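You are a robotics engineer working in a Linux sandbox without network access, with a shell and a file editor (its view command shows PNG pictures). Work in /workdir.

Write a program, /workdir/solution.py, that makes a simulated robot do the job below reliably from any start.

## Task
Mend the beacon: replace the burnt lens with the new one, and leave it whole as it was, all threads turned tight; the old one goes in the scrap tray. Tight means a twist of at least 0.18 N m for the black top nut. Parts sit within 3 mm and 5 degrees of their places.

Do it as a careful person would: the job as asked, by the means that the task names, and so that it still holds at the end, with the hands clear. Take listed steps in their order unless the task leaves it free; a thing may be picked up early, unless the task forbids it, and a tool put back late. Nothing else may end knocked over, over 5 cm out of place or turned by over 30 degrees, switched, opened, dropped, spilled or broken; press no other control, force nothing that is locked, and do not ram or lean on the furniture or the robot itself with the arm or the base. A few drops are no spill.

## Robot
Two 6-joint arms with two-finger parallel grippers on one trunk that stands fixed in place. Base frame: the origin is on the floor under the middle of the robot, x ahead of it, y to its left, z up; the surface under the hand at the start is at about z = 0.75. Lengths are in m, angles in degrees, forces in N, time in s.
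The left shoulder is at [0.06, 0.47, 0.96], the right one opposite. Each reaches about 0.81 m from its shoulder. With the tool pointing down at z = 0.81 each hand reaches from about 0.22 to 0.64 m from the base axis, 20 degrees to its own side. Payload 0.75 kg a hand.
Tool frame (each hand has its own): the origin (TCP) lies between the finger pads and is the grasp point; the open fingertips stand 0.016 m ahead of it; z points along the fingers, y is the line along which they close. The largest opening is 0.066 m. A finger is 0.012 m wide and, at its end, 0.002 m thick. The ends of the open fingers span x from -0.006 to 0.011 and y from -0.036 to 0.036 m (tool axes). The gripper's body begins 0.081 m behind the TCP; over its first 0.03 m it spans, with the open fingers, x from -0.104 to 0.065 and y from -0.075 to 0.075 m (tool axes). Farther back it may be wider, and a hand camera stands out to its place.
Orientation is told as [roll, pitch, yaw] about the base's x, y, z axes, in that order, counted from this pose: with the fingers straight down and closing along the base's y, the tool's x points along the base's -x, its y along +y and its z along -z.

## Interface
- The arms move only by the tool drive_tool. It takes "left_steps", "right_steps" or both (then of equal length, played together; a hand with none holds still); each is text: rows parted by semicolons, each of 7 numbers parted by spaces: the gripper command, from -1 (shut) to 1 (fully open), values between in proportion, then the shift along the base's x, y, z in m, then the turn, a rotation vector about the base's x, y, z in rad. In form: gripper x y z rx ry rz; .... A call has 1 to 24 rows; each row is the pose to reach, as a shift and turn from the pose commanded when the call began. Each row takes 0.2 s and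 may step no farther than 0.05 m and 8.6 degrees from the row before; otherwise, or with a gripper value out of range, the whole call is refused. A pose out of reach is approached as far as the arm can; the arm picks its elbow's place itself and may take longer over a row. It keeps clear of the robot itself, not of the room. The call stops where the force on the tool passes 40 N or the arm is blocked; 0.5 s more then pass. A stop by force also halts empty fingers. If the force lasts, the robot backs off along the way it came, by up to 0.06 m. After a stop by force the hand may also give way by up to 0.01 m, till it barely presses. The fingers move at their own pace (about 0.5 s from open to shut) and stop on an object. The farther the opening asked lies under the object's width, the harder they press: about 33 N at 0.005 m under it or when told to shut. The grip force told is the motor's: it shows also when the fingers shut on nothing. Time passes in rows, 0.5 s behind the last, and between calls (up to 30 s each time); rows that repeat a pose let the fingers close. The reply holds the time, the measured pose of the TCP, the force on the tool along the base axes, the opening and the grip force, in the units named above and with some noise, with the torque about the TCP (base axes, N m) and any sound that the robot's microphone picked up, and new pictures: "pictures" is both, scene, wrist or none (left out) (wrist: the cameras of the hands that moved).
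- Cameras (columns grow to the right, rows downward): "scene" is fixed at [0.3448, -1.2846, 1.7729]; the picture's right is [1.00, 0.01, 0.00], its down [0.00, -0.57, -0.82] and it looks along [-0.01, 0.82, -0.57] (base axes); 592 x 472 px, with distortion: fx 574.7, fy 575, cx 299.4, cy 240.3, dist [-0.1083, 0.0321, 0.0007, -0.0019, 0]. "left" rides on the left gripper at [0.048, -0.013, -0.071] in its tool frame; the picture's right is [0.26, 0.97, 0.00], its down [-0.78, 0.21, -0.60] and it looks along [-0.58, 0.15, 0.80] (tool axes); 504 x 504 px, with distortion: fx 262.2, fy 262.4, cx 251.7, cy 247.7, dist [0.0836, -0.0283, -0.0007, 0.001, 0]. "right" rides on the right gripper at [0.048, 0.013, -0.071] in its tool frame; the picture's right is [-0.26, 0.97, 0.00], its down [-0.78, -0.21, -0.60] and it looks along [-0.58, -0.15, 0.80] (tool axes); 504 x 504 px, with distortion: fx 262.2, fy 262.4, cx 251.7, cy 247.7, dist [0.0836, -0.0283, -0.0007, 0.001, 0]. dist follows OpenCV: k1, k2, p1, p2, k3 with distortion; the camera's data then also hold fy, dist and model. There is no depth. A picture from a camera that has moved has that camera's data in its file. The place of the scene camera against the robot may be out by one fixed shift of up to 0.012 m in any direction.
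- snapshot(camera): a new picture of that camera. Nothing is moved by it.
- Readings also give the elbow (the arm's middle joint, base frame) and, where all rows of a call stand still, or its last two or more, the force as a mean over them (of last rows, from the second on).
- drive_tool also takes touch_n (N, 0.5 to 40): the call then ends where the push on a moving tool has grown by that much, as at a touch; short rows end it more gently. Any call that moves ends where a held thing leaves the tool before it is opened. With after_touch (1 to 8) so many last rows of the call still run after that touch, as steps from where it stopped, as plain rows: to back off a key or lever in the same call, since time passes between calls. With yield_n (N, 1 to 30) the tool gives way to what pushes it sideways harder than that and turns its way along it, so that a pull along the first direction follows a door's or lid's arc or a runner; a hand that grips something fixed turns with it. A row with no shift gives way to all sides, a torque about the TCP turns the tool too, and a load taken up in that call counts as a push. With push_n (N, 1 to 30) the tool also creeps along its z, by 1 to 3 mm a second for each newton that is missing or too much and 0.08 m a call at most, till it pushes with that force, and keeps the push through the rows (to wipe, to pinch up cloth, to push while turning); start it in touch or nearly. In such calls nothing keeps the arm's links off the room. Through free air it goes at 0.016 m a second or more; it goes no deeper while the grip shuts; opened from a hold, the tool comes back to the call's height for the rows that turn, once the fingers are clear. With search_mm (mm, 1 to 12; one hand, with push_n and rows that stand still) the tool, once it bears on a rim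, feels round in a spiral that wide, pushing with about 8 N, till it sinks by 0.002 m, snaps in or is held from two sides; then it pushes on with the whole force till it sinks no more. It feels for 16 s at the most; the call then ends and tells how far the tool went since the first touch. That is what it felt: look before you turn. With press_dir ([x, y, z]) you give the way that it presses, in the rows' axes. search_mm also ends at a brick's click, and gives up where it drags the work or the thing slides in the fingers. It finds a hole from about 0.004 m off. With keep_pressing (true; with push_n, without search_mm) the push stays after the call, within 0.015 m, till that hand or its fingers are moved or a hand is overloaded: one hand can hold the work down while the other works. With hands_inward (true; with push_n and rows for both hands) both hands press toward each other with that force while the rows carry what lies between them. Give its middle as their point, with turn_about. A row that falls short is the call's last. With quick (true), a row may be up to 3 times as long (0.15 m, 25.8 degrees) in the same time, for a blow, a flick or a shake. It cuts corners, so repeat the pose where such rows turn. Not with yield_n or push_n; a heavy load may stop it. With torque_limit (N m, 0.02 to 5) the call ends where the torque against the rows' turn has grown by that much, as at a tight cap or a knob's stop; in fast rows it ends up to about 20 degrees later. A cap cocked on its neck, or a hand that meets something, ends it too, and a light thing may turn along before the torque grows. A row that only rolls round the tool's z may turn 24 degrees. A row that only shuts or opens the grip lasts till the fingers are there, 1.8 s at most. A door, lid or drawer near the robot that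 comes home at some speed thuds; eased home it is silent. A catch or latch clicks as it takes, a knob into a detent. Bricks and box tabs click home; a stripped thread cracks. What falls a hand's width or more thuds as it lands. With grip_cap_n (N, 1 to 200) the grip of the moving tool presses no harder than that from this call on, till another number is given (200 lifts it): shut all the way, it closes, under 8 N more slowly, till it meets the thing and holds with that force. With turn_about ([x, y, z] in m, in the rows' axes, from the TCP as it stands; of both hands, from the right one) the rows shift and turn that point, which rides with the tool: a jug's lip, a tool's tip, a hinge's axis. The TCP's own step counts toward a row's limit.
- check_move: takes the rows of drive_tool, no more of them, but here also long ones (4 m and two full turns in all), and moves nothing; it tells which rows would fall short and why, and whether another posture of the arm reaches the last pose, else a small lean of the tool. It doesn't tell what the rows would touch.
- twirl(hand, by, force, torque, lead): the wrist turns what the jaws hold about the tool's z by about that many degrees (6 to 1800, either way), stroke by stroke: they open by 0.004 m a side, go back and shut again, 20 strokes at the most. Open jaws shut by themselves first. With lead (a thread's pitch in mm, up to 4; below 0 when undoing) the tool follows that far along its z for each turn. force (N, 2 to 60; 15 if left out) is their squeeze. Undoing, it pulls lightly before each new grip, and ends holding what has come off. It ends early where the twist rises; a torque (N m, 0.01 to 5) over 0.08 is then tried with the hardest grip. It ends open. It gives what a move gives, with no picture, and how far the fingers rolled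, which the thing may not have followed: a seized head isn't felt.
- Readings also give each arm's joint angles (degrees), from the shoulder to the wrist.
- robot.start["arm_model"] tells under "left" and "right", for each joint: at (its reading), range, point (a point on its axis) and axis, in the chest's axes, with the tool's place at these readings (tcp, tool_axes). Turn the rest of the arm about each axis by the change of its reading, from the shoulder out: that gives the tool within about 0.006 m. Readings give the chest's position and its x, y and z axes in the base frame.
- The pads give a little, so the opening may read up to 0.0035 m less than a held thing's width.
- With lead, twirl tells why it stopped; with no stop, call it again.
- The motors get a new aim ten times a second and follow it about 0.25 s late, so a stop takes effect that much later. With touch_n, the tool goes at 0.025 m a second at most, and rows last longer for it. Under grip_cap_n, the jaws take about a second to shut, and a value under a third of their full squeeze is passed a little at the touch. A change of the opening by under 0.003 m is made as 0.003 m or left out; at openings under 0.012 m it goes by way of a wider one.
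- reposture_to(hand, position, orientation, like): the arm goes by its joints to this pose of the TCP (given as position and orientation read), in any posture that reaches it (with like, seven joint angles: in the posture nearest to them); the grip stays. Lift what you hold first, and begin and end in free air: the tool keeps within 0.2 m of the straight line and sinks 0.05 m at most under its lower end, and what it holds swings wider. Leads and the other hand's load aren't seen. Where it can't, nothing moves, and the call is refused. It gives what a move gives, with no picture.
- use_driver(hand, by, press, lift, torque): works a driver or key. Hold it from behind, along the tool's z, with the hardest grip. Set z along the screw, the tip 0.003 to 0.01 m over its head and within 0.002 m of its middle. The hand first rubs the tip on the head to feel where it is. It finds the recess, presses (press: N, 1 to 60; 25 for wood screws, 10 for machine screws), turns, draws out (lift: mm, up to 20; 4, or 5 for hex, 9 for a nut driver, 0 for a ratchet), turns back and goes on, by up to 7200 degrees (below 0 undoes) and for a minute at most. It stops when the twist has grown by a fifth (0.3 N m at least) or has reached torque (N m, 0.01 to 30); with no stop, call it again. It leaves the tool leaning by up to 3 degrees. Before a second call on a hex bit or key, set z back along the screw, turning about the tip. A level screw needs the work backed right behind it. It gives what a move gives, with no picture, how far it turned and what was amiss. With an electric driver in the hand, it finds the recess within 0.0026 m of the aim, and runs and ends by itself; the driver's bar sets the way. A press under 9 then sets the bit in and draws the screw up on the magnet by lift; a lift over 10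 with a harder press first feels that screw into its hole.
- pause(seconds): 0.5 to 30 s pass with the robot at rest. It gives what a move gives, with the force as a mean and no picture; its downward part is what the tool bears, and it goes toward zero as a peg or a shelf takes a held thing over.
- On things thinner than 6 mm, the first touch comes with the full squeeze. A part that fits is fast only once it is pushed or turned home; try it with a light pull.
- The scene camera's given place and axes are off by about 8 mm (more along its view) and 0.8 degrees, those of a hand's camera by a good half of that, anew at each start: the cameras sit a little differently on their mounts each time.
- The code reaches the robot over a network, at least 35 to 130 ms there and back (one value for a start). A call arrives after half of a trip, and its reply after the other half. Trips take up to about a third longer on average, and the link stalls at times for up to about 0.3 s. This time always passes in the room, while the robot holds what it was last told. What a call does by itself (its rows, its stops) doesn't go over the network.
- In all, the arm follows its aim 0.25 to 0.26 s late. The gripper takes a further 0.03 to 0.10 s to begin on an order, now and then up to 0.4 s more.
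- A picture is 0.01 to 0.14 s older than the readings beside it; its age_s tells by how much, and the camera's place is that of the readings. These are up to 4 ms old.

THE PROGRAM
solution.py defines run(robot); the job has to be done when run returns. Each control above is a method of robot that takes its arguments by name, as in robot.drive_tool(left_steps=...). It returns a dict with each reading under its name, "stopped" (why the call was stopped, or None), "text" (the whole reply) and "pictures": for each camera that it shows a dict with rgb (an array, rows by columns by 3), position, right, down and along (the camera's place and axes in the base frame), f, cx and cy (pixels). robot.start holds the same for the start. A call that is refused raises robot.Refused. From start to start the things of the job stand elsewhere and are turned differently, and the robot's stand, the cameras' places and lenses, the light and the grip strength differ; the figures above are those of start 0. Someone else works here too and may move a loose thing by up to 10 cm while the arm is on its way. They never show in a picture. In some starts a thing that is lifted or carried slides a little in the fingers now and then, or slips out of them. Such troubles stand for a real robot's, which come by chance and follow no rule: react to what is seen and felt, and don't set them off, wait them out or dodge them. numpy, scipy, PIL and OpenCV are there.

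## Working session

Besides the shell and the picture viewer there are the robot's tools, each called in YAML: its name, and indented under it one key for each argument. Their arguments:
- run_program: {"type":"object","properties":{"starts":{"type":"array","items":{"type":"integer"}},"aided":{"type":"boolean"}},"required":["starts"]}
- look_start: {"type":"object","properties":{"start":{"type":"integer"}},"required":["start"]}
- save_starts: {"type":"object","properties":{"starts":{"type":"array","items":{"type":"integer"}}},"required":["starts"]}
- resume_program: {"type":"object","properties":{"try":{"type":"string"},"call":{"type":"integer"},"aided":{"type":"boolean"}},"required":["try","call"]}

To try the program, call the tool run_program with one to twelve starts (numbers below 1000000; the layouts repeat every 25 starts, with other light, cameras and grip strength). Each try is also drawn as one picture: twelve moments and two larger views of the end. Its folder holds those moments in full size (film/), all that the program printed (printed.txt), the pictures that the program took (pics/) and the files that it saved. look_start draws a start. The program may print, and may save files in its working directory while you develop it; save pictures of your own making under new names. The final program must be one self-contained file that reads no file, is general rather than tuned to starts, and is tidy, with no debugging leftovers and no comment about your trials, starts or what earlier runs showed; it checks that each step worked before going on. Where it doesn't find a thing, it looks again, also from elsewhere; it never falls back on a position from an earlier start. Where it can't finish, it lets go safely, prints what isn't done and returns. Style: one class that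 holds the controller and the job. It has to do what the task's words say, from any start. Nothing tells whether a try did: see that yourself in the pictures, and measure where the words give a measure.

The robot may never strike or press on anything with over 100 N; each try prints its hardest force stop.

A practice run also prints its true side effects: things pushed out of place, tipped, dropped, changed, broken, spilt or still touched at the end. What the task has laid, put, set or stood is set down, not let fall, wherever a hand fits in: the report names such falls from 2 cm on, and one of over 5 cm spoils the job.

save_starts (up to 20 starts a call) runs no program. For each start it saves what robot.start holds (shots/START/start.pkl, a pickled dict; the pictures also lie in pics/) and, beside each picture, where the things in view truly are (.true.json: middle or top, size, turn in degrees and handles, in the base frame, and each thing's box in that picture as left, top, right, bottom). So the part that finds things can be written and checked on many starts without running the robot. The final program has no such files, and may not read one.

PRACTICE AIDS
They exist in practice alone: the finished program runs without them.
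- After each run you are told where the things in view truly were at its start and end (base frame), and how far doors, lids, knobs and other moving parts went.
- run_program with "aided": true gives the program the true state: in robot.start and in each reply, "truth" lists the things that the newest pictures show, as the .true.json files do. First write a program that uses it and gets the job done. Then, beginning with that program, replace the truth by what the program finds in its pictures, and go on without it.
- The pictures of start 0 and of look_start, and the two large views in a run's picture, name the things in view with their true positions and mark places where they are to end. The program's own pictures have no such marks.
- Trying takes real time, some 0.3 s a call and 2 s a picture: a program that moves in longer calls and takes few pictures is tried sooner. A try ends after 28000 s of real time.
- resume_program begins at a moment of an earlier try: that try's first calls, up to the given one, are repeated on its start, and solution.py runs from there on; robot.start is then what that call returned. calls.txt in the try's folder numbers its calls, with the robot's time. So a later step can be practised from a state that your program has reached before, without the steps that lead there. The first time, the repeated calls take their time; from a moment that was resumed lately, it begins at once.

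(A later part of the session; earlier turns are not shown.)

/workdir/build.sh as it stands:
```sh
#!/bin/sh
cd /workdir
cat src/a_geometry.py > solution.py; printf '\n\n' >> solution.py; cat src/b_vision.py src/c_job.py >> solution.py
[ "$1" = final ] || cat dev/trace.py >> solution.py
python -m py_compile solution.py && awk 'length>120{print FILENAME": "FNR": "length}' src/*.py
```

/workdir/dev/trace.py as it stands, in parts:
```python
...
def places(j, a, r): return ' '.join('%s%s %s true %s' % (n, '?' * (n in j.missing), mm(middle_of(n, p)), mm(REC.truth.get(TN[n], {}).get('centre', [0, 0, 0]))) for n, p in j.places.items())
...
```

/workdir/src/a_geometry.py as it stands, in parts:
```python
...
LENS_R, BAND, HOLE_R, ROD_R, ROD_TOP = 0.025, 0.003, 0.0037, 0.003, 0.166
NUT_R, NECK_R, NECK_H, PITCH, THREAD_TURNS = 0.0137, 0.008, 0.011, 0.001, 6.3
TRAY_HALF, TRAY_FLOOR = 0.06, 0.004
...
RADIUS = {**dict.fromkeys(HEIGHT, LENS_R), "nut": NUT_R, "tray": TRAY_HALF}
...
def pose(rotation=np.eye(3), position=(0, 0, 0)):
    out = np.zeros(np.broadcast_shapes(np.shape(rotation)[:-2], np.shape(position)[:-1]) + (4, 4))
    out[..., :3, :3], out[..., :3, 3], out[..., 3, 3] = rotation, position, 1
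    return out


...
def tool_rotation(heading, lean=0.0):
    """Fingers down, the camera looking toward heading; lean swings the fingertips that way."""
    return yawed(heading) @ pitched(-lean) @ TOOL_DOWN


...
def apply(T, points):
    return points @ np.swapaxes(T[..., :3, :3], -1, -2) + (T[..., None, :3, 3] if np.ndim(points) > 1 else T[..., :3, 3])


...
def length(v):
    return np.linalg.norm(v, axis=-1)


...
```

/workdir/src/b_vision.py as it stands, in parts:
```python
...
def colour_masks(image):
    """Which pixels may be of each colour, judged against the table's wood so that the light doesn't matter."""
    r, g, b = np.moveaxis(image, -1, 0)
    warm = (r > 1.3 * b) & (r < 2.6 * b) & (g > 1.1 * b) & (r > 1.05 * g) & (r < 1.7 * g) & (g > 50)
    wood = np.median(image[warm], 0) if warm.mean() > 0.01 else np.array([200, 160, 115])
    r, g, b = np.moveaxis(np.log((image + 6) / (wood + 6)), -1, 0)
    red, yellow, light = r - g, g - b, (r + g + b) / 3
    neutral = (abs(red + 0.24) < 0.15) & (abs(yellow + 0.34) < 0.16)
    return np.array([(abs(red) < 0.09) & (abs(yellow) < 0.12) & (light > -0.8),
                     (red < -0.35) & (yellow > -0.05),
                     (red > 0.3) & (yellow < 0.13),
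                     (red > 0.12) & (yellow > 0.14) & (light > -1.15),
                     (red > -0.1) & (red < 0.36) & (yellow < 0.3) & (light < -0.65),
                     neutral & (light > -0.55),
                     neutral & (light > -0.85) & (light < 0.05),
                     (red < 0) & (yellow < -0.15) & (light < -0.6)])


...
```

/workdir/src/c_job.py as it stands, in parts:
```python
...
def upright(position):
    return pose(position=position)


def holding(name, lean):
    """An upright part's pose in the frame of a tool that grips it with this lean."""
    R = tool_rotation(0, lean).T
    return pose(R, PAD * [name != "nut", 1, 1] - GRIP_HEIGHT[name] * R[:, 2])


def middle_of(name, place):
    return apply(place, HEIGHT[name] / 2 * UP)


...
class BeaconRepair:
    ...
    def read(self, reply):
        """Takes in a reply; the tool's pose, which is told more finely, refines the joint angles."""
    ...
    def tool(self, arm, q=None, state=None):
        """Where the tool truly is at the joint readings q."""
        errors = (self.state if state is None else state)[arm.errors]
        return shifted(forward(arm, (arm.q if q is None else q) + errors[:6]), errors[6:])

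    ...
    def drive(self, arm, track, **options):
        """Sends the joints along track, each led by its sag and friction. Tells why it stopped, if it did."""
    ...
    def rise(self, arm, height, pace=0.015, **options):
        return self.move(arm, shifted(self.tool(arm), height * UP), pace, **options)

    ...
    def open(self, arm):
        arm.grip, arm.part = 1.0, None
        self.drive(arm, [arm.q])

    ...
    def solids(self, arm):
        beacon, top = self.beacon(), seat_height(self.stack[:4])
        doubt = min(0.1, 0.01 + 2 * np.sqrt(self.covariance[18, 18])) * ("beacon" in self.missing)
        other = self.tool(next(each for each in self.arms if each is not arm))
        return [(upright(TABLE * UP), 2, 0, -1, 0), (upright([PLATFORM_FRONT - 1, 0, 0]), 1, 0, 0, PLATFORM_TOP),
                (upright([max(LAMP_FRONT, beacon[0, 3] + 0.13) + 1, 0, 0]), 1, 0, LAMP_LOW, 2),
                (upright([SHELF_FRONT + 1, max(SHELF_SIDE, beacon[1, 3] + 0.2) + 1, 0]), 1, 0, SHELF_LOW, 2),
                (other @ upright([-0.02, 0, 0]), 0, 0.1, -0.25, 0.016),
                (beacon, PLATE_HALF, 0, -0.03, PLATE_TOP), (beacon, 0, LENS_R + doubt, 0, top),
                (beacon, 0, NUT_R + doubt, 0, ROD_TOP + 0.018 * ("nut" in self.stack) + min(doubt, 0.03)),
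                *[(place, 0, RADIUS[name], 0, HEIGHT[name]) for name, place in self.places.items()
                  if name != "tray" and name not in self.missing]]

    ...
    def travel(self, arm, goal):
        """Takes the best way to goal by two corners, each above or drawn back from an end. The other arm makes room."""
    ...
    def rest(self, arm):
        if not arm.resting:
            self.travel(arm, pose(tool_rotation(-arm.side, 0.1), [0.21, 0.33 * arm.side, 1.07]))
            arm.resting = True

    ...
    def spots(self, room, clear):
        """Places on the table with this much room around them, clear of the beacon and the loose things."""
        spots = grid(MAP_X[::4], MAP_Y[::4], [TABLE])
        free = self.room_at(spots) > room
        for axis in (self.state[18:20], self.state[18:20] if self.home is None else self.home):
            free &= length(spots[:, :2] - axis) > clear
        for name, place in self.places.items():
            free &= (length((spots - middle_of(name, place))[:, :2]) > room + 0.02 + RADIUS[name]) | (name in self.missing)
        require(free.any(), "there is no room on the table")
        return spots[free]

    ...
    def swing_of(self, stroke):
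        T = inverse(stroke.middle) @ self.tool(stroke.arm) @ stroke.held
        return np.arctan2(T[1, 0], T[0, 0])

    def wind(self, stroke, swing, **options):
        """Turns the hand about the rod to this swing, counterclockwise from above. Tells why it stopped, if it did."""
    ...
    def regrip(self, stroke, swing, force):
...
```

```bash
cd /workdir && sed -n '421,$p' src/c_job.py
```

```text
                y, H = jacobian(miss, state)
                y, weight = y + H @ (self.state - state), np.linalg.inv(H @ covariance @ H.T + noise)
                gain = covariance @ H.T @ weight
                state = self.state - gain @ y
            if y @ weight @ y < 40:
                self.state, self.covariance, arm.sighted = state, covariance - gain @ H @ covariance, view.q
                return True
        return False

    def chart(self, view):
        """Notes where the table shows bare."""
        to_camera = inverse(self.camera(view))
        cover(view, apply(to_camera @ self.beacon(), hull_of(LENS_R, ROD_TOP + 0.01)))
        points = apply(to_camera, grid(MAP_X, MAP_Y, [TABLE]))
        pixels = to_pixels(view, points)
        seen = in_sight(view, pixels) & (length(points) < 0.65)
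        self.vote(seen * np.where(marked(view.masks[WOOD], pixels), 2, -1))

    def vote(self, votes):
        self.votes = self.votes + votes.reshape(self.votes.shape)
        self.room = CELL * ndimage.distance_transform_edt(np.pad(self.votes[1:-1, 1:-1] > 0, 1))

    def spot(self, view, name):
        """Looks for a missing thing on the table."""
        taken = [middle_of(other, place) for other, place in self.places.items()
                 if other not in self.missing and "tray" not in (name, other)]
        taken += [point for other, point in self.refuted if other == name]
        return detect(view, name, self.stack, inverse(self.camera(view)), taken)

    def lose(self, name, hint):
        self.missing.add(name)
        if name == "beacon":
            self.state[18:20] = hint[:2]
        else:
            self.places[name] = upright([*hint[:2], TABLE])

    def find_beacon(self, views=()):
        """Finds the beacon and studies it with both hands, which calibrates them. Returns the views taken."""
        hint = np.r_[self.state[18:20], TABLE + 0.07]
        self.covariance[18:], self.covariance[:, 18:] = 0, 0
        self.covariance[18:, 18:] = np.diag([0.3, 0.3, 0.02, 1.0]) ** 2
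        require(any(map(self.sight_beacon, itertools.chain(views, self.search(hint)))), "the beacon isn't to be seen")
        views = []
        for arm in sorted(self.arms, key=lambda arm: arm.resting):
            for swing, lean in ((0, 0.4), (0.7 * arm.side, 0.1), (-0.7 * arm.side, 0.25)):
                views.append(self.view_of(arm, self.state[18:21] + 0.07 * UP, swing, lean))
                self.sight_beacon(views[-1])
        perch = HEIGHT["new"] - PLATE_LOW
        foot = TABLE + perch * (self.state[20] > TABLE + perch / 2)
        gain = self.covariance[20] / (self.covariance[20, 20] + 0.0005 ** 2)
        self.state = self.state + gain * (foot - self.state[20])
        self.covariance = self.covariance - np.outer(gain, self.covariance[20])
        self.missing.discard("beacon")
        return views

    def find(self, name):
        hint = self.places[name][:3, 3]
        if name != "tray" and "nut" not in self.stack and length(hint[:2] - self.state[18:20]) < 0.05:
            view = self.view_of(self.nearest_arms(hint)[0], self.state[18:21] + 0.1 * UP)
            if self.sight_beacon(view) and self.is_on_rod(view, name, 0.008):
                self.stack.append(name)
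                self.missing.remove(name)
                del self.places[name]
                return
        for view in self.search(hint):
            self.chart(view)
            found = self.spot(view, name)
            if found:
                self.places[name] = settled(name, self.camera(view) @ found.T)
                self.missing.remove(name)
                return
        self.refuted, self.mishaps = [], self.mishaps + 6
        raise RuntimeError(f"the {TITLE[name]} isn't to be seen")

    def survey(self):
        views = []
        for arm in self.arms:
            views.append(self.look(arm))
            self.anchor(arm)
            self.move(arm, shifted(self.tool(arm), [min(0.0, 0.25 - self.tool(arm)[0, 3]), 0, 0]), 0.035)
        for arm in self.arms:
            arm.resting = False
            self.rest(arm)
        for arm in self.arms:
            views.append(self.look(arm))
            self.travel(arm, pose(tool_rotation(-0.1 * arm.side), [0.30, 0.12 * arm.side, 1.08]))
            views.append(self.look(arm))
        self.state[18:21] = 0.4, 0.05, TABLE
        views += self.find_beacon(views[::-1])
        for view in views:
            self.chart(view)
        for name in ("tray", "new"):
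            finds = [(found, view) for view in views if (found := self.spot(view, name))]
            if finds:
                found, view = max(finds, key=lambda pair: pair[0].merit * pair[0].share - length(pair[0].T[:3, 3]))
                self.places[name] = settled(name, self.camera(view) @ found.T)
                self.missing.remove(name)
        self.surveyed = True

    def face_beacon(self, arm, T):
        """Looks at the beacon with the tool turned as in T."""
        self.travel(arm, pose(T[:3, :3], self.state[18:21] - 0.225 * T[:3, 2]))
        view = self.look(arm)
        if not self.sight_beacon(view):
            self.missing.add("beacon")
            raise RuntimeError("the beacon isn't where it was")
        return view

    # ---- moving parts

    def shift(self, name, to_tray=False, park=False):
        """Takes a part to the rod or the tray, by way of the table if it is to wait or no one grip serves both ends."""
        origin = self.on_rod(self.seat(name)) if name in self.stack else self.places[name]
        origins = np.array([origin, flipped(name, origin)][:1 + (name != "nut" and abs(origin[2, 2]) < 0.7)])
        goal = self.tray_floor() if to_tray else self.on_rod(self.seat(name))
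        spots, detour = self.parking(origin[:3, 3], goal[:3, 3])
        options = [(arm, holding(name, lean)) for arm in self.arms for lean in LEANS]
        takes = [self.grips(arm, origins, held) for arm, held in options]
        take = np.array([cost.min() for _, cost in takes])
        put = np.array([self.grips(arm, goal[None], held)[1].min() for arm, held in options])
        stop = np.array([self.grips(arm, spots, held)[1].min(1) for arm, held in options])
        detour = detour + (stop + put[:, None]).min(0)
        direct, relayed = take + put + BARRED * park, take + (stop + detour).min(1) + 2
        park = relayed.min() < direct.min()
        best = (relayed if park else direct).argmin()
        require(min(relayed.min(), direct.min()) < BARRED, f"no grip serves to move the {TITLE[name]}")
        arm, (T, cost) = options[best][0], takes[best]
        self.pick(arm, name, origins[cheapest(cost)[0]], T[cheapest(cost)])
        if park:
            self.set_down(arm, spots, detour, WOOD)
        elif to_tray:
            self.set_down(arm, goal[None], np.zeros(1), RED)
        else:
            self.thread(arm)

    def tray_floor(self):
        return upright([*self.places["tray"][:2, 3], TABLE + TRAY_FLOOR])

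    def in_tray(self, name):
        return abs(apply(inverse(self.places["tray"]), middle_of(name, self.places[name]))[:2]).max() < 0.04

    def pick(self, arm, name, place, T):
        held, stacked = inverse(T) @ place, name in self.stack
        if stacked:
            self.face_beacon(arm, T)
            place = self.on_rod(self.seat(name))
        self.travel(arm, place @ inverse(held) @ upright(-HOVER * UP))
        if not stacked:
            expected, place = place, self.confirm(self.look(arm), name, place, 30)
            if place is None:
                self.refuted.append((name, middle_of(name, expected)))
                self.lose(name, expected[:3, 3])
                raise RuntimeError(f"the {TITLE[name]} isn't where it was")
            self.places[name] = place
            self.move(arm, place @ inverse(held) @ upright(-0.035 * UP))
        self.close_in(arm, name, place, held)
        if not self.shut(arm, name, 25):
            if not stacked:
                self.lose(name, place[:3, 3])
            raise RuntimeError(f"the fingers missed the {TITLE[name]}")
        arm.held = inverse(self.tool(arm)) @ place
        if stacked:
            self.stack.pop()
        else:
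            del self.places[name]
        arm.part = name
        self.rise(arm, 0.015, 0.006)
        if stacked and name == "nut" and arm.push < -9 and self.unscrewed < THREAD_TURNS + 3:
            self.rise(arm, place[2, 3] - self.load(arm)[2, 3], 0.004)
            self.stack.append(name)
            self.unscrewed, arm.part = THREAD_TURNS - 1, None
            raise RuntimeError("the nut isn't free yet")
        self.lift_clear(arm)

    def close_in(self, arm, name, place, held):
        self.reach(arm, place @ inverse(held), 0.008, touch_n=15)
        self.aim(arm, apply(held, GRIP_HEIGHT[name] * UP), apply(place, GRIP_HEIGHT[name] * UP))

    def lift_clear(self, arm):
        foot = self.load(arm)[:3, 3]
        height = self.state[20] + ROD_TOP + 0.022 if length(foot[:2] - self.state[18:20]) < 0.02 else TABLE + HOVER
        if height > foot[2]:
            require(not self.rise(arm, height - foot[2], 0.01), f"the {TITLE[arm.part]} is caught")
        self.look(arm)

    def standing(self, arm, position):
        """The tool's pose that has the load upright at this position."""
        R = self.load(arm)[:3, :3]
        return pose(turn(np.cross(R[:, 2], UP)) @ R, position) @ inverse(arm.held)

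    def set_down(self, arm, places, costs, ground):
        name, (T, cost) = arm.part, self.grips(arm, places, arm.held)
        best = cheapest(cost + costs[:, None])
        require(cost[best] < BARRED, f"the {TITLE[name]} can't be set down as it is held")
        place = places[best[0]]
        self.travel(arm, shifted(T[best], HOVER * UP))
        free = self.shows(self.look(arm), place, 0.042 if ground == RED else 0.034, ground)
        if free:
            self.move(arm, self.standing(arm, place[:3, 3] + 0.035 * UP))
            self.move(arm, self.standing(arm, place[:3, 3] + 0.008 * UP), 0.008, touch_n=10)
            free = abs(self.lower(arm, place[2, 3])) < 0.008
        if not free:
            if ground == RED:
                self.lose("tray", place[:3, 3])
            self.vote(-100 * (length(grid(MAP_X, MAP_Y) - place[:2, 3]) < 0.03))
            raise RuntimeError(f"the place for the {TITLE[name]} isn't as it was")
        self.places[name] = settled(name, self.load(arm))
        self.let_go(arm)
        seen = self.confirm(self.look(arm), name, self.places[name], 16)
        if seen is None:
            self.lose(name, place[:3, 3])
        else:
            self.places[name] = seen

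    def let_go(self, arm):
        arm.part = None
        self.anchor(arm)
        self.open(arm)
        back = self.tool(arm) @ upright(-HOVER * UP)
        if self.joints_for(arm, back)[2] > 0.25:
            self.move(arm, back, 0.012)

    def thread(self, arm):
        """Sets the load on the rod and slides it down to its seat."""
        name, seat = arm.part, self.seat(arm.part)
        T, cost = self.grips(arm, self.on_rod(seat)[None], arm.held)
        require(cost.min() < BARRED, f"the {TITLE[name]} can't be put on as it is held")
        self.face_beacon(arm, T[cheapest(cost)])
        self.travel(arm, self.standing(arm, self.on_rod(ROD_TOP + 0.022)[:3, 3]))
        self.reach(arm, self.standing(arm, self.on_rod(ROD_TOP + 0.007)[:3, 3]), 0.005)
        self.sight_beacon(self.look(arm))
        self.aim(arm, arm.held[:3, 3], self.state[18:21])
        entered = self.state[20] + ROD_TOP - 0.0023
        self.rise(arm, entered - 0.007 - self.load(arm)[2, 3], 0.003, touch_n=4)
        if self.load(arm)[2, 3] > entered:
            self.drive(arm, [arm.q] * 2, push_n=6, search_mm=4, press_dir=[0, 0, -1])
            require(self.load(arm)[2, 3] < entered, f"the {TITLE[name]} didn't go onto the rod")
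        floor = self.state[20] + seat
        if self.load(arm)[2, 3] > floor + 0.008:
            self.rise(arm, floor + 0.006 - self.load(arm)[2, 3], 0.008, touch_n=12)
        require(self.lower(arm, floor) < 0.005, f"the {TITLE[name]} didn't slide home")
        self.stack.append(name)
        self.let_go(arm)

    def carry_beacon(self, targets):
        """Lifts the whole beacon by its sounder and stands it on the table at the best of these places."""
        options = []
        for arm, lean in itertools.product(self.arms, LEANS[:3]):
            T, cost = self.grips(arm, self.on_rod(0)[None], holding("beacon", lean))
            ways = (targets - self.state[18:21])[:, None]
            cost = cost + self.rate(arm, shifted(T, ways)) + self.rate(arm, shifted(T, ways + 0.07 * UP)) + 6 * lean
            cost += 10 * length(ways) + 0.5 * penalty(self.room_at(targets)[:, None], 0.11, -0.1)
            options.append((cost.min(), arm, T[0, cheapest(cost)[1]], targets[cheapest(cost)[0]]))
        cost, arm, T, target = min(options, key=lambda option: option[0])
        require(cost < BARRED, "no grip serves to move the beacon")
        held = inverse(T) @ self.on_rod(0)
        self.face_beacon(arm, T)
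        self.travel(arm, self.on_rod(0) @ inverse(held) @ upright(-0.04 * UP))
        self.close_in(arm, "beacon", self.on_rod(0), held)
        require(self.shut(arm, "beacon", 200), "the fingers missed the beacon")
        arm.part, arm.held, start = "beacon", inverse(self.tool(arm)) @ self.beacon(), self.tool(arm)
        way = target - self.state[18:21]
        try:
            for shift in (0.022 * UP, way * [1, 1, 0] + 0.022 * UP):
                require(not self.move(arm, shifted(start, shift), 0.008), "the beacon met something")
        finally:
            if arm.part:
                self.lower(arm, TABLE)
                self.lose("beacon", self.load(arm)[:3, 3])
                self.state[20] = self.load(arm)[2, 3]
                self.let_go(arm)

    # ---- the nut

    def plan_strokes(self):
        """The arm, the hold and the headings of the longest strokes that can be made about the rod."""
        nut, options = self.on_rod(self.seat("nut")), []
        for arm, lean in itertools.product(self.arms, np.radians([0, 7, 12, 20])):
            swings, azimuth = np.radians(np.arange(0, 136, 9)), self.azimuth(arm, nut[:3, 3])
            T = nut @ pose(yawed(azimuth + np.outer(swings, [-1, 1]))) @ inverse(holding("nut", lean))
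            cost = np.maximum.accumulate(self.rate(arm, T).max(1)) + 10 / (swings + 1e-3) + 8 * lean + (lean > 0)
            options.append((cost.min(), arm, holding("nut", lean), azimuth, swings[cost.argmin()]))
        cost, arm, held, azimuth, swing = min(options, key=lambda option: option[0])
        require(cost < BARRED, "no hand can turn the nut")
        if not self.sight_beacon(self.view_of(arm, nut[:3, 3] - 0.08 * UP, lean=0.1, distance=0.24)):
            self.missing.add("beacon")
            raise RuntimeError("the beacon isn't where it was")
        self.travel(arm, self.on_rod(self.seat("nut")) @ pose(yawed(azimuth)) @ inverse(held))
        return SimpleNamespace(arm=arm, held=held, middle=pose(yawed(azimuth)), swing=swing)

    def swing_of(self, stroke):
        T = inverse(stroke.middle) @ self.tool(stroke.arm) @ stroke.held
        return np.arctan2(T[1, 0], T[0, 0])

    def wind(self, stroke, swing, **options):
        """Turns the hand about the rod to this swing, counterclockwise from above. Tells why it stopped, if it did."""
        arm, before, rod = stroke.arm, self.swing_of(stroke), self.on_rod(0)
        plumb = stroke.held[2, 2] < -0.999
        angles = np.linspace(0, swing - before, int(abs(swing - before) / (0.36 if plumb else 0.11)) + 2)[1:]
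        if plumb:
            track = arm.q - np.outer(angles, np.eye(6)[5])
        else:
            track = self.joints_for(arm, rod @ pose(yawed(angles)) @ inverse(rod) @ self.tool(arm))
        stopped = self.drive(arm, track, **options)
        self.unscrewed += (arm.grip < 0) * (self.swing_of(stroke) - before) / (2 * np.pi)
        return stopped

    def regrip(self, stroke, swing, force):
        arm = stroke.arm
        if arm.grip < 0:
            self.open(arm)
        require(not self.wind(stroke, swing), "the hand met something")
        self.sight_beacon(self.look(arm))
        nut = self.on_rod(self.seat("nut")) @ stroke.middle @ pose(yawed(self.swing_of(stroke)))
        if length(gap(nut @ inverse(stroke.held), self.tool(arm))[:3]) > 0.002:
            self.reach(arm, nut @ inverse(stroke.held), 0.005)
        self.aim(arm, apply(stroke.held, GRIP_HEIGHT["nut"] * UP), nut[:3, 3])
        if not self.shut(arm, "nut", force):
            self.missing.add("beacon")
            raise RuntimeError("the fingers missed the nut")

    def unscrew(self):
        stroke = self.plan_strokes()
        while self.unscrewed < THREAD_TURNS + 0.4:
            self.regrip(stroke, -stroke.swing, 200)
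            left = 2 * np.pi * (THREAD_TURNS + 0.45 - self.unscrewed)
            require(not self.wind(stroke, min(stroke.swing, left - stroke.swing)), "the nut didn't turn")
        self.let_go(stroke.arm)

    def tighten(self):
        """Runs the nut down with a grip that slips before the beacon turns, then draws it tight by small steps."""
        stroke, drags, snug = self.plan_strokes(), [], False
        arm, self.unscrewed = stroke.arm, min(self.unscrewed, THREAD_TURNS)
        while not self.tight:
            if self.unscrewed < -2.5:
                self.unscrewed = THREAD_TURNS
                raise RuntimeError("the nut doesn't draw tight")
            self.regrip(stroke, 0.4 if snug else stroke.swing, 200 if snug else 18)
            drag = np.median(drags) if drags else 0.07
            if snug:
                for _ in range(8):
                    self.wind(stroke, self.swing_of(stroke) - 0.09)
                    self.drive(arm, [arm.q] * 3)
                    if arm.twist > drag + 0.3:
                        break
                self.tight, snug = arm.twist > drag + 0.25, False
            elif self.unscrewed > THREAD_TURNS - 0.5:
                self.wind(stroke, -stroke.swing, push_n=3, press_dir=[0, 0, -1])
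            else:
                snug = bool(self.wind(stroke, -stroke.swing, torque_limit=0.2)) or arm.twist > drag + 0.15
                drags += [arm.twist] * (not snug)
        self.unscrewed = 0.0
        self.let_go(arm)

    # ---- the job

    def check(self):
        """Looks the finished work over."""
        view = self.view_of(self.nearest_arms(self.state[18:21])[0], self.state[18:21] + 0.09 * UP, lean=0.45)
        require(self.sight_beacon(view), "the beacon isn't where it was")
        colours = likeness(view, "beacon", MENDED, (inverse(self.camera(view)) @ self.beacon())[None])[0]
        require(colours > 0.5 and self.is_on_rod(view, "nut", 0.005), "the beacon doesn't look whole")
        floor = self.tray_floor()[:3, 3]
        view = self.view_of(self.nearest_arms(floor)[0], floor)
        for name in ("tray", "burnt"):
            seen = self.confirm(view, name, self.places[name], 10)
            if seen is None:
                self.lose(name, floor)
            else:
                self.places[name] = seen
        self.checked = True

    def step(self):
        """Does what is next, going by how things stand; False once nothing is left."""
        holder = next((arm for arm in self.arms if arm.part), None)
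        sound = self.stack == MENDED[:len(self.stack)]
        if not self.surveyed:
            self.survey()
        elif holder:
            self.lift_clear(holder)
            self.set_down(holder, *self.parking(self.load(holder)[:3, 3], self.state[18:21]), WOOD)
        elif "beacon" in self.missing:
            self.find_beacon()
        elif "new" in self.missing and self.state[20] > TABLE + 0.015:
            self.home = self.state[18:20].copy() if self.home is None else self.home
            self.lose("new", self.home)
            self.carry_beacon(self.spots(0.085, 0.14))
        elif self.missing:
            self.find(min(self.missing))
        elif self.home is not None and length(self.places["new"][:2, 3] - self.home) < 0.11:
            self.shift("new", park=True)
        elif self.home is not None and length(self.state[18:20] - self.home) > 0.015:
            self.carry_beacon(np.array([[*self.home, TABLE]]))
        elif self.home is not None:
            self.home = None
        elif not sound and self.stack[-1] == "nut" and self.unscrewed < THREAD_TURNS + 0.4:
            self.unscrew()
        elif not sound:
            self.shift(self.stack[-1], to_tray=self.stack[-1] == "burnt", park=self.stack[-1] != "burnt")
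        elif not self.in_tray("burnt"):
            self.shift("burnt", to_tray=True)
        elif self.stack != MENDED:
            self.shift(MENDED[len(self.stack)])
        elif not self.tight:
            self.tighten()
        elif not self.checked:
            self.check()
        else:
            return False
        return True

    def recover(self):
        for arm in self.arms:
            self.anchor(arm)
            if arm.grip < 0 and not arm.part:
                self.open(arm)

    def leave(self):
        for arm in self.arms:
            if arm.part:
                self.lower(arm, TABLE)
                self.let_go(arm)
        for arm in self.arms:
            self.rest(arm)

    def undone(self):
        burnt_away = "burnt" in self.places and not self.missing & {"burnt", "tray"} and self.in_tray("burnt")
        tasks = (("the burnt lens isn't in the scrap tray", burnt_away), ("the new lens isn't in", "new" in self.stack),
                 ("the beacon isn't whole", len(self.stack) == len(MENDED)), ("the nut isn't drawn tight", self.tight),
                 ("the work isn't checked", self.checked))
        return [task for task, done in tasks if not done]

    def attempt(self, action):
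        try:
            return action()
        except (RuntimeError, np.linalg.LinAlgError, self.robot.Refused) as trouble:
            print(f"Trouble: {trouble}.")
            self.mishaps += 1
            if action != self.recover:
                self.attempt(self.recover)
            return True

    def run(self):
        for _ in range(100):
            if self.mishaps > 20 or not self.attempt(self.step):
                break
        self.attempt(self.leave)
        print("Not done: " + "; ".join(self.undone()) + "." if self.undone() else "The beacon is mended.")


HAND_SPHERES = hand_spheres()


def run(robot):
    BeaconRepair(robot).run()
```

```bash
cd /workdir && cat dev/trace.py && cat dev/lg.sh && cat dev/off3.py
```

```text
# ======== development harness
import pickle, os, sys, traceback, time as _time
np.set_printoptions(suppress=True, precision=1, linewidth=220, floatmode='fixed')
LOG = open('dev.txt', 'w')
TN = {'beacon': 'beacon base', 'new': 'new lens', 'red': 'red lens', 'burnt': 'burnt lens', 'sounder': 'white sounder', 'nut': 'black top nut', 'tray': 'scrap tray', 'green': 'green lens'}
class Rec:
    def __init__(s, robot): s.r = robot; s.start = robot.start; s.Refused = robot.Refused; s.n = 0; s.t = 0; s.truth = {}; s.depth = 0; s.calls = []
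    def __getattr__(s, name):
        if name.startswith('__'): raise AttributeError(name)
        def f(**k):
            s.n += 1
            o = getattr(s.r, name)(**k); s.t = o.get('t', s.t); s.calls.append((name, k, {a: b for a, b in o.items() if a != 'pictures'}))
            for t in o.get('truth', []): s.truth[t['name']] = t
            extra = [l for l in o['text'].split('\n') if not l.startswith(('left', 'right', 'chest', 't:', 'taken', 'truth'))]
            if extra: log('   >', {a: b for a, b in k.items() if 'steps' not in a and a not in ('position', 'orientation', 'like')}, ' '.join(extra)[:260])
            return o
        return f
def log(*a): print('%4d %5.0f' % (REC.n, REC.t), ' ' * REC.depth, *a, file=LOG, flush=True)
def mm(x): return np.asarray(x) * ([1e3] * 3 + [57.3] * 3)[:len(x)]
def overlay(view, k=2):
    im = cv2.resize((255 * (view.image.clip(0, 255) / 255.) ** .75).astype(np.uint8), None, fx=k, fy=k, interpolation=cv2.INTER_CUBIC)
    for f in getattr(view, 'fits', []):
        if f is None or not hasattr(f, 'edges'): continue
        for a, g in zip(to_pixels(view, apply(f.T, f.edges[:, :3])), f.good):
            cv2.circle(im, tuple(np.round((a + .5) * k - .5).astype(int)), 1, (0, 255, 255) if g else (255, 0, 255), -1)
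    os.makedirs('ov', exist_ok=True); cv2.imwrite(f'ov/{view.n}.jpg', im[..., ::-1], [1, 80])
_measure, _detect, _make_view, INDET = measure, detect, make_view, []
def make_view(p):
    v = _make_view(p); v.n = REC.n; v.fits = []; return v
def measure(view, name, *a, **k):
    f = _measure(view, name, *a, **k)
    if not INDET:
        view.fits.append(f); overlay(view); log('. pic', view.n, name, 'score %.2f share %.2f like %.2f' % (f.score, f.share, likeness(view, name, a[0], f.T[None])[0]), 'moved', mm(gap(inverse(a[1]) @ f.T, np.eye(4))))
    return f
def detect(view, name, *a, **k):
    INDET.append(1); f = _detect(view, name, *a, **k); INDET.pop()
    if f: view.fits.append(f); overlay(view); log('. pic', view.n, 'detect', name, 'merit %.2f score %.2f' % (f.merit, f.score), mm(middle_of(name, inverse(a[1]) @ f.T)), 'tilt %.0f' % np.degrees(np.arccos((inverse(a[1]) @ f.T)[2, 2].clip(-1, 1))))
    return f
def short(x):
    if isinstance(x, SimpleNamespace): return getattr(x, 'hand', '') or ('pic%d' % x.n if hasattr(x, 'n') else '')
    if isinstance(x, np.ndarray):
        if x.shape == (4, 4): return '%s h%.0f l%.0f' % (mm(x[:3, 3]).round().astype(int), np.degrees(np.arctan2(-x[0, 1], x[1, 1])), np.degrees(np.arccos(abs(x[2, 2]).clip(0, 1))))
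        return str(mm(x)) if x.shape == (3,) else '[]'
    if isinstance(x, (list, tuple)): return '[..]'
    return '%.4f' % x if isinstance(x, float) else str(x)
def armstate(j, a):
    s = 'tcp-B %s w %.1f Fz %.1f M %.2f' % (mm(j.tool(a)[:3, 3] - j.state[18:21]), a.width * 1e3, a.push, a.twist)
    if a.part: s += ' foot-B %s tilt %s' % (mm(j.load(a)[:3, 3] - j.state[18:21]), np.degrees(j.load(a)[:2, 2]))
    return s
def trace(name, before=False, after=None):
    f = getattr(BeaconRepair, name)
    def g(j, *a, **k):
        head = '%s(%s)' % (name, ', '.join([short(x) for x in a] + ['%s=%s' % (p, short(q)) for p, q in k.items()]))
        if before: log(head)
        REC.depth += before; t0 = _time.process_time()
        try: r = f(j, *a, **k)
        except Exception as e:
            if not getattr(e, 'shown', 0): log('!!!', name, repr(e), '' if type(e) is RuntimeError else traceback.format_exc()); e.shown = 1
            raise
        finally: REC.depth -= before
        if after: log(name + ' ends' if before else head, '->', short(r), after(j, a, r))
        return r
    setattr(BeaconRepair, name, g)
def err_beacon(j, a, r):
    t = REC.truth.get('beacon base')
    return 'B %s yaw %.1f' % (mm(j.state[18:21]), np.degrees(j.state[21])) + (' true %s %s tilt %s' % (mm(np.array(t['centre']) - .083 * UP), t['yaw'], t['tilt']) if t else '')
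def places(j, a, r): return ' '.join('%s%s %s true %s' % (n, '?' * (n in j.missing), mm(middle_of(n, p)), mm(REC.truth.get(TN[n], {}).get('centre', [0, 0, 0]))) for n, p in j.places.items())
arm0 = lambda j, a, r: armstate(j, a[0])
for n in 'shift pick thread carry_beacon unscrew tighten check find_beacon recover leave face_beacon'.split(): trace(n, True)
for n in 'survey find set_down'.split(): trace(n, True, places)
trace('learn', False, err_beacon)
for n in 'lower aim shut rise'.split(): trace(n, False, arm0)
trace('reach', False, lambda j, a, r: 'miss %s' % mm(gap(a[1], j.tool(a[0]))))
trace('travel', False, lambda j, a, r: 'miss %s' % mm(gap(a[1], j.tool(a[0]))))
trace('wind', False, lambda j, a, r: 'turns %.2f ' % j.unscrewed + armstate(j, a[0].arm))
trace('plan_strokes', False, lambda j, a, r: '%s swing %.0f lean %.0f' % (r.arm.hand, np.degrees(r.swing), np.degrees(np.arccos(-r.held[2, 2]))))
for n in 'shows is_on_rod'.split(): trace(n, False, lambda j, a, r: '')
def run(robot):
    global REC
    REC = Rec(robot); j = BeaconRepair(REC)
    try: j.run()
    except Exception: log(traceback.format_exc()); print('CRASH')
    finally:
        pickle.dump(REC.calls, open('calls.pkl', 'wb')); pickle.dump({k: v for k, v in j.__dict__.items() if k != 'robot'}, open('job.pkl', 'wb'))
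        log('END mishaps', j.mishaps, j.undone(), 'cpu %.0f' % _time.process_time())
#!/bin/sh
# lg.sh run from to : compact log
awk -v a=$2 -v b=$3 '$1>=a && $1<=b' /workdir/runs/$1*/dev.txt | grep -v -E "learn.*True|face_beacon| > \{|travel\(" | sed -E 's/stopped in row[^t]*the force on the tool changed.*as far along as the tool/TOUCH/; s/ +/ /g; s/\[ /[/g' | cut -c1-${4:-150}
import sys,pickle,os,glob,json
exec(''.join(open('/workdir/src/'+f).read() for f in ('a_geometry.py','b_vision.py','c_job.py')))
np.set_printoptions(suppress=True, precision=2, linewidth=200)
def mm(x): return np.asarray(x) * ([1e3] * 3 + [57.3] * 3)[:len(x)]
class Replay:
    "views of an earlier dev run, with the final calibration"
    def __init__(s,run):
        s.dir=glob.glob(f'/workdir/runs/{run}*')[0]; s.calls=pickle.load(open(s.dir+'/calls.pkl','rb'))
        s.j=BeaconRepair.__new__(BeaconRepair); s.j.__dict__.update(pickle.load(open(s.dir+'/job.pkl','rb')))
        s.snaps=[i+1 for i,c in enumerate(s.calls) if c[0]=='snapshot']
        s.files=sorted(f for f in glob.glob(s.dir+'/pics/*.png') if not os.path.basename(f).startswith('000'))
    def view(s,n):
        j=s.j; f=s.files[s.snaps.index(n)]; p=json.load(open(f[:-3]+'json')); p['rgb']=cv2.imread(f)[...,::-1]
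        v=make_view(p); v.arm=j.arms[HANDS.index(s.calls[n-1][1]['camera'])]
        last=[c[2] for c in s.calls[:n] if 'left_position' in c[2]]
        if last: j.read(last[-1])
        v.q=v.arm.q; v.truth={t['name']:t for t in s.calls[n-1][2].get('truth',[])}
        for hull in finger_hulls(v.arm.width): cover(v, apply(inverse(v.arm.mount), hull))
        return v
def chroma(v):
    image=v.image; r, g, b = np.moveaxis(image, -1, 0)
    warm = (r > 1.3 * b) & (r < 2.6 * b) & (g > 1.1 * b) & (r > 1.05 * g) & (r < 1.7 * g) & (g > 50)
    wood = np.median(image[warm], 0); r, g, b = np.moveaxis(np.log((image + 6) / (wood + 6)), -1, 0)
    return np.stack([r - g, g - b, (r + g + b) / 3],-1)
def overlay(view, fits, name='/workdir/v/m.jpg', k=2):
    im = cv2.resize((255 * (view.image.clip(0, 255) / 255.) ** .75).astype(np.uint8), None, fx=k, fy=k, interpolation=cv2.INTER_CUBIC)
    for f in fits:
        if f is None or not hasattr(f, 'edges'): continue
        for a, g in zip(to_pixels(view, apply(f.T, f.edges[:, :3])), f.good):
            cv2.circle(im, tuple(np.round((a + .5) * k - .5).astype(int)), 1, (0, 255, 255) if g else (255, 0, 255), -1)
    cv2.imwrite(name, im[..., ::-1])
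```

```bash
cd /workdir && python - <<'E'
import re
def sub(f,a,b,n=1):
    s=open(f).read(); assert s.count(a)>=1,(f,a); open(f,'w').write(s.replace(a,b) if n==0 else s.replace(a,b,n))
A,B,C='src/a_geometry.py','src/b_vision.py','src/c_job.py'
sub(A,'0.0137, 0.008, 0.011','0.0137, 0.009, 0.011')
sub(A,'''    return points @ np.swapaxes(T[..., :3, :3], -1, -2) + (T[..., None, :3, 3] if np.ndim(points) > 1 else T[..., :3, 3])''',
'''    origin = T[..., None, :3, 3] if np.ndim(points) > 1 else T[..., :3, 3]
    return points @ np.swapaxes(T[..., :3, :3], -1, -2) + origin''')
sub(B,'(red > -0.1) & (red < 0.36) & (yellow < 0.3) & (light < -0.65),','(red > -0.1) & (red < np.where(light < -1.2, 0.55, 0.36)) & (yellow < 0.3) & (light < -0.65),')
sub(C,'''        other = self.tool(next(each for each in self.arms if each is not arm))
''','')
sub(C,'(other @ upright([-0.02, 0, 0]), 0, 0.1, -0.25, 0.016)','(rest_pose(-arm.side) @ upright([-0.02, 0, 0]), 0, 0.1, -0.25, 0.016)')
sub(C,'''def holding(name, lean):''','''def rest_pose(side):
    return pose(tool_rotation(-side, 0.1), [0.21, 0.33 * side, 1.07])


def holding(name, lean):''')
sub(C,'self.travel(arm, pose(tool_rotation(-arm.side, 0.1), [0.21, 0.33 * arm.side, 1.07]))','self.travel(arm, rest_pose(arm.side))')
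sub(C,'''        for name, place in self.places.items():
            free &= (length((spots - middle_of(name, place))[:, :2]) > room + 0.02 + RADIUS[name]) | (name in self.missing)
''','''        for name in self.places.keys() - self.missing:
            free &= length((spots - middle_of(name, self.places[name]))[:, :2]) > room + 0.02 + RADIUS[name]
''')
sub(C,'''            self.regrip(stroke, 0.4 if snug else stroke.swing, 200 if snug else 18)
''','''            self.regrip(stroke, min(0.4, stroke.swing) if snug else stroke.swing, 200 if snug else 18)
''')
sub(C,'''                for _ in range(8):
                    self.wind(stroke, self.swing_of(stroke) - 0.09)
                    self.drive(arm, [arm.q] * 3)
                    if arm.twist > drag + 0.3:
                        break
                self.tight, snug = arm.twist > drag + 0.25, False
''','''                twists = []
                while len(twists) < 2 or len(twists) < 6 and np.mean(twists[-2:]) < 0.28:
                    self.wind(stroke, self.swing_of(stroke) - 0.09)
                    twists.append(arm.twist - drag)
                self.tight, snug = np.mean(twists[-2:]) > 0.24, False
''')
sub(C,'''        arm.part = name
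        self.rise(arm, 0.015, 0.006)''','''        arm.part, self.checked = name, False
        self.rise(arm, 0.015, 0.006)''')
E
./build.sh
```

```text
(no output)
```

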